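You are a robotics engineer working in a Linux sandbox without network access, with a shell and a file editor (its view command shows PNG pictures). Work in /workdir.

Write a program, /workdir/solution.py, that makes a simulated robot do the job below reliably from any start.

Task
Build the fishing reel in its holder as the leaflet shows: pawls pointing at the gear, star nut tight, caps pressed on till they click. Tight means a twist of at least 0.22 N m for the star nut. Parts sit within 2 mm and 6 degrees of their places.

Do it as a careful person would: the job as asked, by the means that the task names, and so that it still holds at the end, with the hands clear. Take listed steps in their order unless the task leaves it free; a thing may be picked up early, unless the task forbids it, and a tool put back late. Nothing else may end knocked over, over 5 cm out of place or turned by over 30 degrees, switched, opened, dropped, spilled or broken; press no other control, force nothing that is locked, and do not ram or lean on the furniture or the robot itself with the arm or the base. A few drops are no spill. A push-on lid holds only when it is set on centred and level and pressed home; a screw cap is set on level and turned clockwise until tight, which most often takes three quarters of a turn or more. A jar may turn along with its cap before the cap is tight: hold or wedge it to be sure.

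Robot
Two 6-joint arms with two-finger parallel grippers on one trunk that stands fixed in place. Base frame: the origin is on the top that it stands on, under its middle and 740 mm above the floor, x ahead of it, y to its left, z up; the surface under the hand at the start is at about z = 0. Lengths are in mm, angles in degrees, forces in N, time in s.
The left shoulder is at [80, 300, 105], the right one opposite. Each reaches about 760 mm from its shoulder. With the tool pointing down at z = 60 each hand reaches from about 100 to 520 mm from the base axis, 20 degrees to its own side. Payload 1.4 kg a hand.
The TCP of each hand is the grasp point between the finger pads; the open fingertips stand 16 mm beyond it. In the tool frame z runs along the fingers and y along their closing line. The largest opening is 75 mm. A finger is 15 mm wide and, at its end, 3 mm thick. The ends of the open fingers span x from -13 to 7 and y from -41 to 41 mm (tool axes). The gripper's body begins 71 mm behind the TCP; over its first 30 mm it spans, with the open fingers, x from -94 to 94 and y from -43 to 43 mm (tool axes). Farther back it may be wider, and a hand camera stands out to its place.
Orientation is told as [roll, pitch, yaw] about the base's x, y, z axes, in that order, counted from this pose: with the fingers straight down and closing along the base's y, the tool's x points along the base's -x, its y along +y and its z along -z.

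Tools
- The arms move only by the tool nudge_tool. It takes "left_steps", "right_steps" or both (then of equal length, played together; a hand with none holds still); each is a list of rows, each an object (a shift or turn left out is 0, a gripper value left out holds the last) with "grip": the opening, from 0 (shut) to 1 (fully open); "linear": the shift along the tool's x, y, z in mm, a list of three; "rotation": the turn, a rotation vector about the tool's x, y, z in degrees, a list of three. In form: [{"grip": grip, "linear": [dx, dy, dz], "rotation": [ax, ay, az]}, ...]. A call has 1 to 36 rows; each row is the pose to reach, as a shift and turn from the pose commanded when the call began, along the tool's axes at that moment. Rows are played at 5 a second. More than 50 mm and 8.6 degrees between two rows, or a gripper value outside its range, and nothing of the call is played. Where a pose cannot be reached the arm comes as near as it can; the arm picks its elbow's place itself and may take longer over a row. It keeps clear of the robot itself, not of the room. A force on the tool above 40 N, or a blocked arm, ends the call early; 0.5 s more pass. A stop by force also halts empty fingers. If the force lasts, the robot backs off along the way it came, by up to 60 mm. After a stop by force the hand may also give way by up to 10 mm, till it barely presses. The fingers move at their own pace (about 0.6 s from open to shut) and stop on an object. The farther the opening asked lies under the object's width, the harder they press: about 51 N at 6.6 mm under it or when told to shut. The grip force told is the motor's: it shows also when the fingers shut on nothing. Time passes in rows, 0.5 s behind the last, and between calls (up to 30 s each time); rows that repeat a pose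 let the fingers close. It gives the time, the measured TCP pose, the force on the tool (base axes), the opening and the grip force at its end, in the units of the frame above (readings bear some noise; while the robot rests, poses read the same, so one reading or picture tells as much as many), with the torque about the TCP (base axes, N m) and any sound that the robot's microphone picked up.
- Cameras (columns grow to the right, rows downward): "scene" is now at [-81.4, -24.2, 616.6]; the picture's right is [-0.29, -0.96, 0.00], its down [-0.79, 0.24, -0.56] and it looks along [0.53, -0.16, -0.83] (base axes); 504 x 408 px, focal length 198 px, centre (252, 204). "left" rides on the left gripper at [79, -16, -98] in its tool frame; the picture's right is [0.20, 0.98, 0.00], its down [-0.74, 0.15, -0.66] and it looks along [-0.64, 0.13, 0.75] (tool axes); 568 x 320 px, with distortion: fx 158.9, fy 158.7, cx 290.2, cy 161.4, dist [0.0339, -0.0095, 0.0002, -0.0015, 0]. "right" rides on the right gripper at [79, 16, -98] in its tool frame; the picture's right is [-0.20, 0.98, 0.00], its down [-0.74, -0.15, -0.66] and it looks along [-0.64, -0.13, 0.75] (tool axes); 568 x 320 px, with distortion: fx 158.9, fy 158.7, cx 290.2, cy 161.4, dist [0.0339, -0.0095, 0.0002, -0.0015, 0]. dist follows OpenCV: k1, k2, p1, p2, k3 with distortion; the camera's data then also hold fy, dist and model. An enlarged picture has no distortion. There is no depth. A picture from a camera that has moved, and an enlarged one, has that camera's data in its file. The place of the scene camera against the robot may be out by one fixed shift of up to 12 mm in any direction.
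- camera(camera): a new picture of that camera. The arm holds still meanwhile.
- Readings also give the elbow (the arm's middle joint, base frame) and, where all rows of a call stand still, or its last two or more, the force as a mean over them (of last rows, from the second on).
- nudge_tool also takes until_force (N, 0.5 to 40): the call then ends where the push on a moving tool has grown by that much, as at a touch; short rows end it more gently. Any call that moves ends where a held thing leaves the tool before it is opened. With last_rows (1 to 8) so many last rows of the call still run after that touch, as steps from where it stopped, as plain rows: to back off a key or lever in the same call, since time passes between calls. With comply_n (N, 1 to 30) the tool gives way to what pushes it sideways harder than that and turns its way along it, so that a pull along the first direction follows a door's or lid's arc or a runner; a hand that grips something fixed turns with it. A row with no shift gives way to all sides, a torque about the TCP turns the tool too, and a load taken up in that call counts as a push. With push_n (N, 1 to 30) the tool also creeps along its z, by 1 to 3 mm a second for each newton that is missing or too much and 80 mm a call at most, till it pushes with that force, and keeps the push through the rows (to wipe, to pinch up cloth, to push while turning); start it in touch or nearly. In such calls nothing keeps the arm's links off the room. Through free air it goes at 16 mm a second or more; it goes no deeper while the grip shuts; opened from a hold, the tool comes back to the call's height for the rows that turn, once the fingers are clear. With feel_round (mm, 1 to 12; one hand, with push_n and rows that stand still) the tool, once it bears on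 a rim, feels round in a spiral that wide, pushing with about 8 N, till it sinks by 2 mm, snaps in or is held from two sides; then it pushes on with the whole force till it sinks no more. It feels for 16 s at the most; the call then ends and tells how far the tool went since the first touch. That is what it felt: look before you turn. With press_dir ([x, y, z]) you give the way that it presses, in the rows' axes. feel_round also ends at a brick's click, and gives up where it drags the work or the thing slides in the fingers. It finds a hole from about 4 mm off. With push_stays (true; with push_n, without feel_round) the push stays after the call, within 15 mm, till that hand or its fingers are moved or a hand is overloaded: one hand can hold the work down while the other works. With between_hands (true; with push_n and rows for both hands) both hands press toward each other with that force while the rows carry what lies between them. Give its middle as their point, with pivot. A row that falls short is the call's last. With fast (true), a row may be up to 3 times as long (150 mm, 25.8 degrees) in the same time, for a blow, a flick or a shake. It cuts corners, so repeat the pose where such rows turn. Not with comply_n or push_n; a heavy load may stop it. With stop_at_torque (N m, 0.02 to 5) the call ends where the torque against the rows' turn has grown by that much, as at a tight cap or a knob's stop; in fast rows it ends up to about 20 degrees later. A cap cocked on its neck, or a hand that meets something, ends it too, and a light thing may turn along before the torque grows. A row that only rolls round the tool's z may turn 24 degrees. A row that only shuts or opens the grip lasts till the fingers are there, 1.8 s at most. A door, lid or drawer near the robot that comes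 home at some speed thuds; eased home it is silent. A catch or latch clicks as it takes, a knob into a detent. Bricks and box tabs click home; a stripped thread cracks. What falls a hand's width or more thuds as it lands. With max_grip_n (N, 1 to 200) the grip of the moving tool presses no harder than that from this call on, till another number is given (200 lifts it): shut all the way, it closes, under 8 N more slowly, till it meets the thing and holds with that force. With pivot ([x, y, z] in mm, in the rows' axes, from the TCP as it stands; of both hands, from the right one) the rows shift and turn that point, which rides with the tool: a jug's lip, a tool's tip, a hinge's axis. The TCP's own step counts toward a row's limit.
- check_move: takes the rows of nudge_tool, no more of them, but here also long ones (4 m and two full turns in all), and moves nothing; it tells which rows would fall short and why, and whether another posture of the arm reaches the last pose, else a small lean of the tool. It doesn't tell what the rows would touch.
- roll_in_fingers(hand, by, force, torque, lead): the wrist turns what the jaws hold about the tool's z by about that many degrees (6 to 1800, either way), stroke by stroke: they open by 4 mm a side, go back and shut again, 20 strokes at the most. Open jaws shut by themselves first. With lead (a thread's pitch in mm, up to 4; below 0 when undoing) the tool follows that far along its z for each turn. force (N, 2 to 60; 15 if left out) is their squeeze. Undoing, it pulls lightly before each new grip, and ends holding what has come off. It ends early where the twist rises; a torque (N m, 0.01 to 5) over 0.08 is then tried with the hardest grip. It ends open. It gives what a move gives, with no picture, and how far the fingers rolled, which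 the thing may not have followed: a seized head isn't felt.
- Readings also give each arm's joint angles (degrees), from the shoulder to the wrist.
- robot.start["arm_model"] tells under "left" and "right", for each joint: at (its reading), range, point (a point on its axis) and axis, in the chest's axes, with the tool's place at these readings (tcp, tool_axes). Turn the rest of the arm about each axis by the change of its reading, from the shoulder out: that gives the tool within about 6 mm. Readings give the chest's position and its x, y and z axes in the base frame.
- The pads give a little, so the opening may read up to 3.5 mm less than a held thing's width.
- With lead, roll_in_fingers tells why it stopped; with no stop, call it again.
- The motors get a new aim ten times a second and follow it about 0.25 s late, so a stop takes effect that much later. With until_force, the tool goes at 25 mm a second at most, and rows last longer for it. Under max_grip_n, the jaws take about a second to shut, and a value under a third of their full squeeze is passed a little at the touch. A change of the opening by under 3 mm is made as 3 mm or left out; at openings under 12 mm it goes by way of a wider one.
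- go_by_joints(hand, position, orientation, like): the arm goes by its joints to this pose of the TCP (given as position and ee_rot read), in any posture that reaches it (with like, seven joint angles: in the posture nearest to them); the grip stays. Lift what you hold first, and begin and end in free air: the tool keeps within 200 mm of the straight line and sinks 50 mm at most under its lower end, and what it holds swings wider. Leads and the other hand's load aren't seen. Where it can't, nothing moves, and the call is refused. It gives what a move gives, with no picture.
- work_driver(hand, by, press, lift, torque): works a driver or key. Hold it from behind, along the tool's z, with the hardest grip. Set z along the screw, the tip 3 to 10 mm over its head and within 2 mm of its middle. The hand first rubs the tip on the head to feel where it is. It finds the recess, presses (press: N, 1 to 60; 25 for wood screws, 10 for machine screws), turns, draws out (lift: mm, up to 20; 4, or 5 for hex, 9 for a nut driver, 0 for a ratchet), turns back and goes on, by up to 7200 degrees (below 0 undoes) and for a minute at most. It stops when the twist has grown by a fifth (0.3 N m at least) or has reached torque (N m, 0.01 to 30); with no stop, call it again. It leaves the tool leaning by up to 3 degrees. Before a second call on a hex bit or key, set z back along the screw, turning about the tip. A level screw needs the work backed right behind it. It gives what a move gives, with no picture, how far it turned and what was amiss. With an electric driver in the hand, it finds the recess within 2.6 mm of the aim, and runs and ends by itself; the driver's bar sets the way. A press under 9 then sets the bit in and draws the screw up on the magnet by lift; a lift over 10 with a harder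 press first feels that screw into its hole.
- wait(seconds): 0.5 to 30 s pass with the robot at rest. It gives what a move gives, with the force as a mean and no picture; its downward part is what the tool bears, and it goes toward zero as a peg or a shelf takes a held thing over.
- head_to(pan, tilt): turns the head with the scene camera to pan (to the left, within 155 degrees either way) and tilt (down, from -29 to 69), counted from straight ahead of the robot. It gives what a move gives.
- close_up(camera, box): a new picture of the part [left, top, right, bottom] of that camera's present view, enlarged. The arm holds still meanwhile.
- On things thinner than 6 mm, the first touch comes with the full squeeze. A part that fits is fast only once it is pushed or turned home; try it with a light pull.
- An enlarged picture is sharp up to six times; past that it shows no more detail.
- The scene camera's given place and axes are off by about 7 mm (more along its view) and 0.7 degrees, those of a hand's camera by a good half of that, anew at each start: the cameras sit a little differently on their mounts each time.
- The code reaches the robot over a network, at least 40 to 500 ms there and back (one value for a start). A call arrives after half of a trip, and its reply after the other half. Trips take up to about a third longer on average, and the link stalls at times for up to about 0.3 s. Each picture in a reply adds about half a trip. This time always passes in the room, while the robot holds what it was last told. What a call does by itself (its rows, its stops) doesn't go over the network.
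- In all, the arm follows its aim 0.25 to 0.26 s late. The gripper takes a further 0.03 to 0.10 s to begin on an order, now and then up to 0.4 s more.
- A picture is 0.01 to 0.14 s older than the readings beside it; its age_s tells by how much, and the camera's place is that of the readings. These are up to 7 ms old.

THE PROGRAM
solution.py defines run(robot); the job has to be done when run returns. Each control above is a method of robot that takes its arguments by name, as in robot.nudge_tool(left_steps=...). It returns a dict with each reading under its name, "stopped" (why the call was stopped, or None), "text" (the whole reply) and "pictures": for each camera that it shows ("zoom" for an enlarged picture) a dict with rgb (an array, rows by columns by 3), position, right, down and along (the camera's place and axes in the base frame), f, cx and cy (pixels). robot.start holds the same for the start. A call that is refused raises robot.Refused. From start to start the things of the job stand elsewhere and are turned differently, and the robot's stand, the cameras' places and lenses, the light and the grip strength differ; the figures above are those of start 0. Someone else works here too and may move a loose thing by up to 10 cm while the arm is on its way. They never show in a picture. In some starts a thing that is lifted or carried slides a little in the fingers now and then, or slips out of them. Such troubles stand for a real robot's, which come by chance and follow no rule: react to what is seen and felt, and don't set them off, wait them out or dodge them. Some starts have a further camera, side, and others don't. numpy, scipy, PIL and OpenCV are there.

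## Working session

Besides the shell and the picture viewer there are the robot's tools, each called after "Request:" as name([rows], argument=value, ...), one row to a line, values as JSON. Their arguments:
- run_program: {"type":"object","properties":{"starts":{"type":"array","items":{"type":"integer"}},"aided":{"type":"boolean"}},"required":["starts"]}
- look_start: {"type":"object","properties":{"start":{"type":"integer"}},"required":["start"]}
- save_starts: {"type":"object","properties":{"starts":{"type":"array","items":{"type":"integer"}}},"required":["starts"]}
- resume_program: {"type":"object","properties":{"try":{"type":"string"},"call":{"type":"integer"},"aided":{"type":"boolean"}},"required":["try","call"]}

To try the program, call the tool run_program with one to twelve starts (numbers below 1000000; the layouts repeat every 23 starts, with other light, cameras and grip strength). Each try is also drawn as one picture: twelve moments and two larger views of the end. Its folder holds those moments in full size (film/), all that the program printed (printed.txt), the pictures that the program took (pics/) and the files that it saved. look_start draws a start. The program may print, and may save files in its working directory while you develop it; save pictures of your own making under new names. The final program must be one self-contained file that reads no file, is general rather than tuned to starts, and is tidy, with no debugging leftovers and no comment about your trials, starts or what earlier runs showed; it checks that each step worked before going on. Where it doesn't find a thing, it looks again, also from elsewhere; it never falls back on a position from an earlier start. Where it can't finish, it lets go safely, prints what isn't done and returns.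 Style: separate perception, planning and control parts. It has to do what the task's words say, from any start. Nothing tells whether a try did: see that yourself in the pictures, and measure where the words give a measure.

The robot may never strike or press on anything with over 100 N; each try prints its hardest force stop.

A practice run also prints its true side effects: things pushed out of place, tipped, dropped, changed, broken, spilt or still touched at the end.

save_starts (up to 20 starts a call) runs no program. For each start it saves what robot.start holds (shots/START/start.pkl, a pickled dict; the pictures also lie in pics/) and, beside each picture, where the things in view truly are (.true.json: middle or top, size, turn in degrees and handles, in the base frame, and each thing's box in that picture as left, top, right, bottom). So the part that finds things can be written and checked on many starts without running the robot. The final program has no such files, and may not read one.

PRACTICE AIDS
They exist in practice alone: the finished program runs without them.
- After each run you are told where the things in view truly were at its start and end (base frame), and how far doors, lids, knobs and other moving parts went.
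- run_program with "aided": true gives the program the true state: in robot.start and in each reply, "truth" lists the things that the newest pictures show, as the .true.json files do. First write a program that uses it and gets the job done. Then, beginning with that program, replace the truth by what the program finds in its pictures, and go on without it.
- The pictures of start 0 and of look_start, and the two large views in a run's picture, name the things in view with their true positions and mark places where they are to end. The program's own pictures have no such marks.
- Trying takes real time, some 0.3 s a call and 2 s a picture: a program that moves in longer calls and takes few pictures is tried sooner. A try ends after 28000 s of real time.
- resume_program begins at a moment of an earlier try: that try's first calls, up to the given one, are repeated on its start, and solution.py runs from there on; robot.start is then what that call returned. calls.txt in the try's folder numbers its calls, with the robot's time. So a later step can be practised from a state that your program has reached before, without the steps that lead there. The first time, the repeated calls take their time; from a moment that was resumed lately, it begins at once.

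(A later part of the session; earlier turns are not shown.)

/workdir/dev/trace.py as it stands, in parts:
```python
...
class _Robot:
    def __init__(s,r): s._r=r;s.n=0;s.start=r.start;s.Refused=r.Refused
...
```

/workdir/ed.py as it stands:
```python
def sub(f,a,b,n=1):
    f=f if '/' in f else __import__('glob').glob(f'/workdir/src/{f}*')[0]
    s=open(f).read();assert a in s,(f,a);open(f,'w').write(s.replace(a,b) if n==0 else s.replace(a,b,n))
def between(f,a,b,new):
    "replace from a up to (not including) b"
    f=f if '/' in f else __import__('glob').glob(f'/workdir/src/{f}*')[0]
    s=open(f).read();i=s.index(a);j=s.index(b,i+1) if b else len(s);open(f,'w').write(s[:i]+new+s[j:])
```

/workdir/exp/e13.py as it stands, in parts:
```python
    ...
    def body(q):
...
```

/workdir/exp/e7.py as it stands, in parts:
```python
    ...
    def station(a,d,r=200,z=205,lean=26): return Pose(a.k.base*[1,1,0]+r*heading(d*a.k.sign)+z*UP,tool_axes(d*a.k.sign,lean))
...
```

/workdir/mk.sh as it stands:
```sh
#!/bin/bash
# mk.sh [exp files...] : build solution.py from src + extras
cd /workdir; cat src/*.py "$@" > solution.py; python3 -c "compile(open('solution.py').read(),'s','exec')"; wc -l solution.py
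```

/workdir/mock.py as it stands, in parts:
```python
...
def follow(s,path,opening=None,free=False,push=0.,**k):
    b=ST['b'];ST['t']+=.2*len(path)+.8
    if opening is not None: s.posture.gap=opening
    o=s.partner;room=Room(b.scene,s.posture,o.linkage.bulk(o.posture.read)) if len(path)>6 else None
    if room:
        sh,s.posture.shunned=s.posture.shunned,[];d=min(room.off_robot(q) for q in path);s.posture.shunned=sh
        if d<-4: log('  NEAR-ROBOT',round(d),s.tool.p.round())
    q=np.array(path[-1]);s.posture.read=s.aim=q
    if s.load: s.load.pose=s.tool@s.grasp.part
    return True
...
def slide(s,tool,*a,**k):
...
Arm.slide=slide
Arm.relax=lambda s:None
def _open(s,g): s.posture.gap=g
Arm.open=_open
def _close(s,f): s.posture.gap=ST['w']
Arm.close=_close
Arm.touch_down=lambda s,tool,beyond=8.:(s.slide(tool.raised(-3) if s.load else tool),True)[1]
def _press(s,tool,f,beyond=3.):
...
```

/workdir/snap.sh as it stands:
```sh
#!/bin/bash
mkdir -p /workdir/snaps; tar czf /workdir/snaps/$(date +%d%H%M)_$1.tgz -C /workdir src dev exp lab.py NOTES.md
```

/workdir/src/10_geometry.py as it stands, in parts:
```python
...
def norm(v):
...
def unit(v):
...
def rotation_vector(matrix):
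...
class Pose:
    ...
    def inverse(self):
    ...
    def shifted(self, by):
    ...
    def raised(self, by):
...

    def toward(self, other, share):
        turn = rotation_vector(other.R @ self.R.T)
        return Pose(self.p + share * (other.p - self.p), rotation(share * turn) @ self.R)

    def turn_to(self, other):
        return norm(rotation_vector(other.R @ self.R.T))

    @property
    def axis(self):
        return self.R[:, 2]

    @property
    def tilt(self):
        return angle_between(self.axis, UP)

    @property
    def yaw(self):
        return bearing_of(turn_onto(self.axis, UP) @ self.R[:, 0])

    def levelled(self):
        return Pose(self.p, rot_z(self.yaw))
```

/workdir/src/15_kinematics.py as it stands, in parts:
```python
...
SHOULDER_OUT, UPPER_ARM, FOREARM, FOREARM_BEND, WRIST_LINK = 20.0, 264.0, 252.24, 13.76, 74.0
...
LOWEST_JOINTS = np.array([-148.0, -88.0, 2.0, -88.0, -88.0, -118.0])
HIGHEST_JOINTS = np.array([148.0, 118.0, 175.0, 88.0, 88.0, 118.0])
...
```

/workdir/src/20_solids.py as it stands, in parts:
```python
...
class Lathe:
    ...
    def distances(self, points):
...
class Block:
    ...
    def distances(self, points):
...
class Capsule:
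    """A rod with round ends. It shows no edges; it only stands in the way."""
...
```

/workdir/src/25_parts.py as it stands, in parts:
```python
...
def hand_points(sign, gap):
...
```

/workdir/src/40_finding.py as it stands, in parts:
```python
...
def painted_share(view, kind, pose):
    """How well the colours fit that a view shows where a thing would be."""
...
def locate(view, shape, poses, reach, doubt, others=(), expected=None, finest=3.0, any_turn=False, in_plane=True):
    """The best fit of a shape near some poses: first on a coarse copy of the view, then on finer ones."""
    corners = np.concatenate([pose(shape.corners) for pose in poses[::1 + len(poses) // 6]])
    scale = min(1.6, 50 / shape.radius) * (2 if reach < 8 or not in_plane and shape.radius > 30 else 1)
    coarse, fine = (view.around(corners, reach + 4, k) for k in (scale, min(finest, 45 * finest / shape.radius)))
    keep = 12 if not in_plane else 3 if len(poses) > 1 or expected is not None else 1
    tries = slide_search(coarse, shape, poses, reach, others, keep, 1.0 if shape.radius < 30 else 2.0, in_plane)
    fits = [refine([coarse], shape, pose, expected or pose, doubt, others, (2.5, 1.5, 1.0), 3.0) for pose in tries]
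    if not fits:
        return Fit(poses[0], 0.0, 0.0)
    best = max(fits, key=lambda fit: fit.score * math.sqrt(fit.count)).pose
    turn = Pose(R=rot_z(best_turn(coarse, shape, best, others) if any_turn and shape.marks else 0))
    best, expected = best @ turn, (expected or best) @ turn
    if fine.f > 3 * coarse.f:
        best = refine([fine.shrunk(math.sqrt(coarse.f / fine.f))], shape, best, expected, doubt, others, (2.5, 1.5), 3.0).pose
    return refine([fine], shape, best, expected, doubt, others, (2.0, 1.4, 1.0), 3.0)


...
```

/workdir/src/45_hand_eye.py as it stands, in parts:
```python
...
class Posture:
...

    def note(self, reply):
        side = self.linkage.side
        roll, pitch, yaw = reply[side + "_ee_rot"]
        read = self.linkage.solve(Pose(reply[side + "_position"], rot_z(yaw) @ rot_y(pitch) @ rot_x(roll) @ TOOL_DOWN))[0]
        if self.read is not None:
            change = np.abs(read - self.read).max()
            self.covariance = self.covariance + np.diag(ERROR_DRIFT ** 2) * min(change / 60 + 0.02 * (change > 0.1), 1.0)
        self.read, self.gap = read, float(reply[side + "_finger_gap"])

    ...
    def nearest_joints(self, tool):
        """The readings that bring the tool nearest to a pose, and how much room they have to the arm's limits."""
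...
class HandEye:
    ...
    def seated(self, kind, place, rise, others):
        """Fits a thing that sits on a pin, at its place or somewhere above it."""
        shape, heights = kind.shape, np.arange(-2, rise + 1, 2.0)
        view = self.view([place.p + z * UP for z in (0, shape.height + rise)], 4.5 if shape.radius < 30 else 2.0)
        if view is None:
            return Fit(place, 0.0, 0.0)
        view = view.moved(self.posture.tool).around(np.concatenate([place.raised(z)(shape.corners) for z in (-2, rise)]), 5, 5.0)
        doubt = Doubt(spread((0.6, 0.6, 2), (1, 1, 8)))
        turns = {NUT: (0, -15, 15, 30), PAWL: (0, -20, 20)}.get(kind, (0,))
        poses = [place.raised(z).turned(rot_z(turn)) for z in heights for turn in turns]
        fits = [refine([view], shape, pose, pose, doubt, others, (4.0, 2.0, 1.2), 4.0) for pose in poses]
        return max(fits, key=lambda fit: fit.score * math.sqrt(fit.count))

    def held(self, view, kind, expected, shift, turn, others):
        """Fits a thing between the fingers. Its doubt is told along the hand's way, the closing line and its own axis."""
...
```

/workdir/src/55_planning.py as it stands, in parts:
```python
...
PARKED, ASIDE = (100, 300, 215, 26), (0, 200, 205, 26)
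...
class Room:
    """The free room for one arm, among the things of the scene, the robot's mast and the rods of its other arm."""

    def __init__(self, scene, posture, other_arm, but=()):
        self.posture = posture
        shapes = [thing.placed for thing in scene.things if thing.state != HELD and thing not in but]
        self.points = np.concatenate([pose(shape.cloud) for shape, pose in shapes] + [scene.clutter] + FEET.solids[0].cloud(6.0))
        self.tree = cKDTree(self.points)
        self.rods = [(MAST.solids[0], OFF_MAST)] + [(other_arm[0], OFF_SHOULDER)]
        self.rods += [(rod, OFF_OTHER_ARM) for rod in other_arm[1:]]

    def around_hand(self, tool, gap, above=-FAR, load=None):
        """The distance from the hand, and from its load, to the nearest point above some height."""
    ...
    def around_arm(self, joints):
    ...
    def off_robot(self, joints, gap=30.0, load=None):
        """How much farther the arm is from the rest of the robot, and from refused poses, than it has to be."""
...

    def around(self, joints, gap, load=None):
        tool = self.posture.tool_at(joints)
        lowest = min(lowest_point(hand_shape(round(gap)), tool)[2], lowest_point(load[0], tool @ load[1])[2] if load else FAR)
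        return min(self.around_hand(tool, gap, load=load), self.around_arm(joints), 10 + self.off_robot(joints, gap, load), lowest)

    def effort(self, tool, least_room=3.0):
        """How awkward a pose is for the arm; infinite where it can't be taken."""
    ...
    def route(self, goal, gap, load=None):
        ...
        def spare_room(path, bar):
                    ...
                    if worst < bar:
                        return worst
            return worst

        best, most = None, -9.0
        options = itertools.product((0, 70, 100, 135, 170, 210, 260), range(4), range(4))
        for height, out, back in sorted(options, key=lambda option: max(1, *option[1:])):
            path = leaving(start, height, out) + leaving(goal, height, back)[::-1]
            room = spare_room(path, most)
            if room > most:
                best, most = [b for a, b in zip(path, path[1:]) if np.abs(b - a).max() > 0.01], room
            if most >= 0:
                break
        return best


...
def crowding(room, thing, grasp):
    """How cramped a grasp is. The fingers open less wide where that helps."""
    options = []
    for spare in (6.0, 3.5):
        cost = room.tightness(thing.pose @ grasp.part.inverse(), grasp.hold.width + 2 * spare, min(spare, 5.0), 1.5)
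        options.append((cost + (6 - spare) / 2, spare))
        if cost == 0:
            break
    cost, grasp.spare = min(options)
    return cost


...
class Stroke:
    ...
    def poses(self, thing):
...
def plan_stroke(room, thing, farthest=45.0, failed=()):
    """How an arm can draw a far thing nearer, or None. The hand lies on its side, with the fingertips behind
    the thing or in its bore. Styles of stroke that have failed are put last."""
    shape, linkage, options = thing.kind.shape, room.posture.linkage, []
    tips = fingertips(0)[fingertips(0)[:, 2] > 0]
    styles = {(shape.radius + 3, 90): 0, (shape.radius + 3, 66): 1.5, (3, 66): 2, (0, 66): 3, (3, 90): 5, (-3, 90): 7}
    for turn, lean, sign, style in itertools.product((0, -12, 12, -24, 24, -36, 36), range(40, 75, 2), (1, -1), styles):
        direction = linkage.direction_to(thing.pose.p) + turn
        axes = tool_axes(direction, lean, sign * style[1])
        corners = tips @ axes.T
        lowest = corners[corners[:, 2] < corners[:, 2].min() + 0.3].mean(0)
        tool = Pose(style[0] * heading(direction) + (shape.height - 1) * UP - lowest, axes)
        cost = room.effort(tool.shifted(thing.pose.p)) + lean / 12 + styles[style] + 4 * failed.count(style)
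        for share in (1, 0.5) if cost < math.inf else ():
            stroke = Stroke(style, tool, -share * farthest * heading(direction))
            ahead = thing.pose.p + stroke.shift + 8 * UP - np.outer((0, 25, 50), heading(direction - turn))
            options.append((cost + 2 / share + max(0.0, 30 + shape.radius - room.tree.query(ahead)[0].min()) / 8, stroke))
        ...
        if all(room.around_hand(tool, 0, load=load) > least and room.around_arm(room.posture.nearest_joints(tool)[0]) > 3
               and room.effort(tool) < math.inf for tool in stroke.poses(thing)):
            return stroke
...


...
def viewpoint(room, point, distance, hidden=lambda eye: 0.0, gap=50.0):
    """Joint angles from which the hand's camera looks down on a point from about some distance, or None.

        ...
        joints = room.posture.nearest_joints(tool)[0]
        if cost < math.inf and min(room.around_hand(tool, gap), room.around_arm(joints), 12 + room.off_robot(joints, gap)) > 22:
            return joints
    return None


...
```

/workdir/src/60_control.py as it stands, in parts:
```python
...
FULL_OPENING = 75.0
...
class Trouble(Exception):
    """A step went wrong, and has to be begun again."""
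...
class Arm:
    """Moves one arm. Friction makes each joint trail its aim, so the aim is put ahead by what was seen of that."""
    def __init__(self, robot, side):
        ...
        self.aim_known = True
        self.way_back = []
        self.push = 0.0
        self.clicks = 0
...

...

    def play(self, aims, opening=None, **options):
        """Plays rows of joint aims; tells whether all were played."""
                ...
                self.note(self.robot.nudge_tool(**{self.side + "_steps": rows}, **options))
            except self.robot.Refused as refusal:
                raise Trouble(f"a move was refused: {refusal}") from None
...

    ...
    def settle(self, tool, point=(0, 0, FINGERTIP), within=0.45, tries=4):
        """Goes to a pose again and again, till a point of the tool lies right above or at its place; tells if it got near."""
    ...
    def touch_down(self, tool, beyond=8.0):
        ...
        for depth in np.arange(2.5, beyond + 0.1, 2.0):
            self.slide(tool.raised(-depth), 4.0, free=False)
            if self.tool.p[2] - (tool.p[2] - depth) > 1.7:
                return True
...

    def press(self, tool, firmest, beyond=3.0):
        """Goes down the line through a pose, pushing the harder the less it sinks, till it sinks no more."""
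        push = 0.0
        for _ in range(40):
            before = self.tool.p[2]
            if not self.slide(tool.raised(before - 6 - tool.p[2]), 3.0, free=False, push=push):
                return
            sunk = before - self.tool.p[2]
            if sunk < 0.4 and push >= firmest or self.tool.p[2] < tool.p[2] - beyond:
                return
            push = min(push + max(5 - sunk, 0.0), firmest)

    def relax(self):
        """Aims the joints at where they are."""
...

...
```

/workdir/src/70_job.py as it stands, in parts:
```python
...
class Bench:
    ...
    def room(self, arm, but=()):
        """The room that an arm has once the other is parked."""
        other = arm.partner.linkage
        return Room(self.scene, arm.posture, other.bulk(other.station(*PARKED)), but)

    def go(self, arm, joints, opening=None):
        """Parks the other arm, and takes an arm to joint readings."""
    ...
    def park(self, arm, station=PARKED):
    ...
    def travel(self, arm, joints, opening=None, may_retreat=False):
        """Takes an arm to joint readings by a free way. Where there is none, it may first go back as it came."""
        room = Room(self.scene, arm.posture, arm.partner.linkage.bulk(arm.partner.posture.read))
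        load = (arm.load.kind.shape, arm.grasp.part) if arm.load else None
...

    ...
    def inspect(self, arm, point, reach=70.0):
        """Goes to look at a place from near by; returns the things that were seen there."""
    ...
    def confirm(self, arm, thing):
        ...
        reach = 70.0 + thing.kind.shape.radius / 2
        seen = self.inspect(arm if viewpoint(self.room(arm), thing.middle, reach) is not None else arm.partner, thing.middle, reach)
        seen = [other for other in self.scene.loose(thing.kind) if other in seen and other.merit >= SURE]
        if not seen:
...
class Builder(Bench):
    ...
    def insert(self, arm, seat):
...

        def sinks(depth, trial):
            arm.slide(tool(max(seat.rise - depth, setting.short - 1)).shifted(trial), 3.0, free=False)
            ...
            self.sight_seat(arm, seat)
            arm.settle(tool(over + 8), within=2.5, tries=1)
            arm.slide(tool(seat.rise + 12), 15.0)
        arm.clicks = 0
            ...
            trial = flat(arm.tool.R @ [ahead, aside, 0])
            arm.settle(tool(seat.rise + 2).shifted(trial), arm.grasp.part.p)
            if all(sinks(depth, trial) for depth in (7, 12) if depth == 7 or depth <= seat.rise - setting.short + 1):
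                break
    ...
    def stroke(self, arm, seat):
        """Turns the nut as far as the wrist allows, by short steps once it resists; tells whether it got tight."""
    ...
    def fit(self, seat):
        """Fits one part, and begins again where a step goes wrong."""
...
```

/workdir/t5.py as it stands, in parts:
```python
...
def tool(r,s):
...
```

```bash
cd /workdir && ./snap.sh ctx12a >/dev/null; python3 - <<'E'
from ed import *
# --- oracle
between('60',"    def play(self, aims, opening=None, **options):","            except self.robot.Refused as refusal:",'''    def rows(self, aims, opening):
        """Joint aims as rows, with turns that go on steadily past half a turn."""
        back, turn, rows = self.linkage.tool(self.aim).inverse(), np.zeros(3), []
        for step in (back @ self.linkage.tool(aim) for aim in aims):
            short = rotation_vector(step.R)
            turn = short if norm(short - turn) < 180 else short - 360 * unit(short)
            rows.append({"linear": step.p.tolist(), "rotation": turn.tolist()})
        if opening is not None:
            rows[0]["grip"] = float(np.clip(opening / FULL_OPENING, 0, 1))
        return {self.side + "_steps": rows}

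    def verdict(self, stations, opening):
        """What the robot says to a way through some joint readings, without moving."""
        aims = [self.aim] + [joints + self.trail.mean(0) for joints in stations]
        aims = np.concatenate([np.linspace(a, b, 1 + 36 // len(stations))[1:] for a, b in zip(aims, aims[1:])])
        try:
            return self.robot.check_move(**self.rows(aims, opening))["text"]
        except self.robot.Refused:
            return ""

    def may_pass(self, stations, opening):
        return not stations or "would meet" not in self.verdict(stations, opening)

    def may_reach(self, joints, opening):
        """Whether the robot lets the arm stand like this, once the other arm is parked."""
        key = (*np.round(joints / 2), self.partner.parked)
        if key not in self.answers:
            verdict = self.verdict([joints], opening)
            self.answers[key] = "no clear posture" not in verdict or "other arm" in verdict and not self.partner.parked
        return self.answers[key]

    def play(self, aims, opening=None, **options):
        """Plays rows of joint aims; tells whether all were played."""
        aims = np.clip(aims, LOWEST_JOINTS + 0.3, HIGHEST_JOINTS - 0.3)
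        aims[:, 2] = np.maximum(aims[:, 2], FOREARM_BEND + 1)
        for first in range(0, len(aims), 36):
            try:
                self.note(self.robot.nudge_tool(**self.rows(aims[first:first + 36], opening), **options))
''')
sub('60',"""    def note(self, reply):
        self.reply = reply""","""    @property
    def parked(self):
        return bool(np.abs(self.posture.read - self.linkage.station(*PARKED)).max() < 6)

    def note(self, reply):
        self.reply = reply""")
sub('60',"        self.way_back = []\n","        self.way_back, self.answers = [], {}\n")
sub('60',"""            self.slide(tool.raised(-depth), 4.0, free=False)
            if self""","""            if not self.slide(tool.raised(-depth), 4.0, free=False):
                break
            if self""")
between('60',"    def press(self, tool, firmest, beyond=3.0):","    def relax(self):",'''    def press(self, tool, firmest, beyond=3.0):
        """Goes down the line through a pose, pushing the harder the less it sinks, till it sinks no more or there is a click."""
        push, clicks = 0.0, self.clicks
        for _ in range(40):
            before = self.tool.p[2]
            if not self.slide(tool.raised(before - 6 - tool.p[2]), 3.0, free=False, push=push) or self.clicks > clicks:
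                return
            sunk, off = before - self.tool.p[2], self.tool.p - tool.p
            if sunk < 0.4 and push >= firmest or off[2] < -beyond or norm(off[:2]) > 7:
                return
            push = min(push + max(5 - sunk, 0.0), firmest)

''')
sub('70',"""        other = arm.partner
        if np.abs(other.posture.read - other.linkage.station(*PARKED)).max() > 6:
            self.park(other)
""","""        if not arm.partner.parked:
            self.park(arm.partner)
""")
sub('70',"return Room(self.scene, arm.posture, other.bulk","return Room(self.scene, arm, other.bulk")
sub('70',"room = Room(self.scene, arm.posture, arm.partner","room = Room(self.scene, arm, arm.partner")
sub('55',"""    def __init__(self, scene, posture, other_arm, but=()):
        self.posture = posture
""","""    def __init__(self, scene, arm, other_arm, but=()):
        self.arm, self.posture = arm, arm.posture
""")
sub('55',"""    def around(self, joints, gap, load=None):""","""    def admits(self, tool, gap):
        \"\"\"Whether the robot allows a pose; it is asked only about those near to its body.\"\"\"
        joints = self.posture.nearest_joints(tool)[0]
        return self.off_robot(joints, gap) > 60 or self.arm.may_reach(joints, gap)

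    def around(self, joints, gap, load=None):""")
sub('55',"""            room = spare_room(path, most)
            if room > most:
                best, most = [b for a, b in zip(path, path[1:]) if np.abs(b - a).max() > 0.01], room
""","""            room, stations = spare_room(path, most), [b for a, b in zip(path, path[1:]) if np.abs(b - a).max() > 0.01]
            if room > most and self.arm.may_pass(stations, gap):
                best, most = stations, room
""")
sub('55',"""    cost, grasp.spare = min(options)
    return cost
""","""    cost, grasp.spare = min(options)
    return cost if cost < math.inf and room.admits((thing.pose @ grasp.part.inverse()).raised(-3), grasp.opening) else math.inf
""")
sub('55',"""               and room.effort(tool) < math.inf for tool in stroke.poses(thing)):""","""               and room.effort(tool) < math.inf and room.admits(tool, 0) for tool in stroke.poses(thing)):""")
sub('55',"""        if cost < math.inf and min(room.around_hand(tool, gap), room.around_arm(joints), 12 + room.off_robot(joints, gap)) > 22:
            return joints""","""        if cost == math.inf:
            break
        if min(room.around_hand(tool, gap), room.around_arm(joints), 12 + room.off_robot(joints, gap)) > 22 and room.admits(tool, gap):
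            return joints""")
sub('70',"""        seen = self.inspect(arm if viewpoint(self.room(arm), thing.middle, reach) is not None else arm.partner, thing.middle, reach)
""","""        if viewpoint(self.room(arm), thing.middle, reach) is not None:
            seen = self.inspect(arm, thing.middle, reach)
        else:
            seen = self.inspect(arm.partner, thing.middle, reach)
            self.park(arm.partner)
""")
# --- insert: stop where the pose isn't reached
sub('70',"""            arm.settle(tool(over + 8), within=2.5, tries=1)
""","""            line_up(tool(over + 8), within=2.5, tries=1)
""")
sub('70',"""            arm.settle(tool(seat.rise + 2).shifted(trial), arm.grasp.part.p)
""","""            line_up(tool(seat.rise + 2).shifted(trial))
""")
sub('70',"""        def sinks(depth, trial):""","""        def line_up(pose, **options):
            if not arm.settle(pose, arm.grasp.part.p, **options):
                raise Trouble(f"the {kind.name} can't be lined up")

        def sinks(depth, trial):""")
sub('45',"""        return max(fits, key=lambda fit: fit.score * math.sqrt(fit.count))

    def held""","""        best = max(fits, key=lambda fit: fit.score * math.sqrt(fit.count))
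        if best.score < 0.5:
            best.score *= painted_share(view, kind, best.pose)
        return best

    def held""")
sub('./mock.py',"Arm.relax=lambda s:None","""Arm.relax=lambda s:None
def _gap(s,q):
    L=s.linkage;p=L.tool(q)(hand_points(L.sign,30))*[1,L.sign,1]
    return min(c.distances(p).min() for y in(300,-300) for c in (Capsule((62,y-75,15),(62,y+75,15),33),Capsule((60,y,0),(60,y,105),62)))
def _mr(s,q,o): ST['ask']=ST.get('ask',0)+1;return _gap(s,q)>0
Arm.may_reach=_mr;Arm.may_pass=lambda s,st,o:True""")
sub('./mock.py',"room=Room(b.scene,s.posture,","room=Room(b.scene,s,")
E
./mk.sh dev/trace.py; cat res.py; python3 res.py 032_start53 11
```

```text
3102 solution.py
import sys,glob,pickle,base64,zlib,os
run,k=sys.argv[1],int(sys.argv[2]);d=glob.glob(f'runs/{run}*')[0];b=open(f'{d}/state{k}.pkl','rb').read()
open('dev/resume.py','w').write(f"import base64,zlib\n_RESUME=({k},pickle.loads(zlib.decompress(base64.b64decode({base64.b64encode(zlib.compress(b))!r}))))\n")
os.system('./mk.sh dev/trace.py dev/resume.py '+' '.join(sys.argv[3:]));print('try',d.split('/')[-1],'call',pickle.loads(b)['n'])
3104 solution.py
try 032_start53 call 930
```

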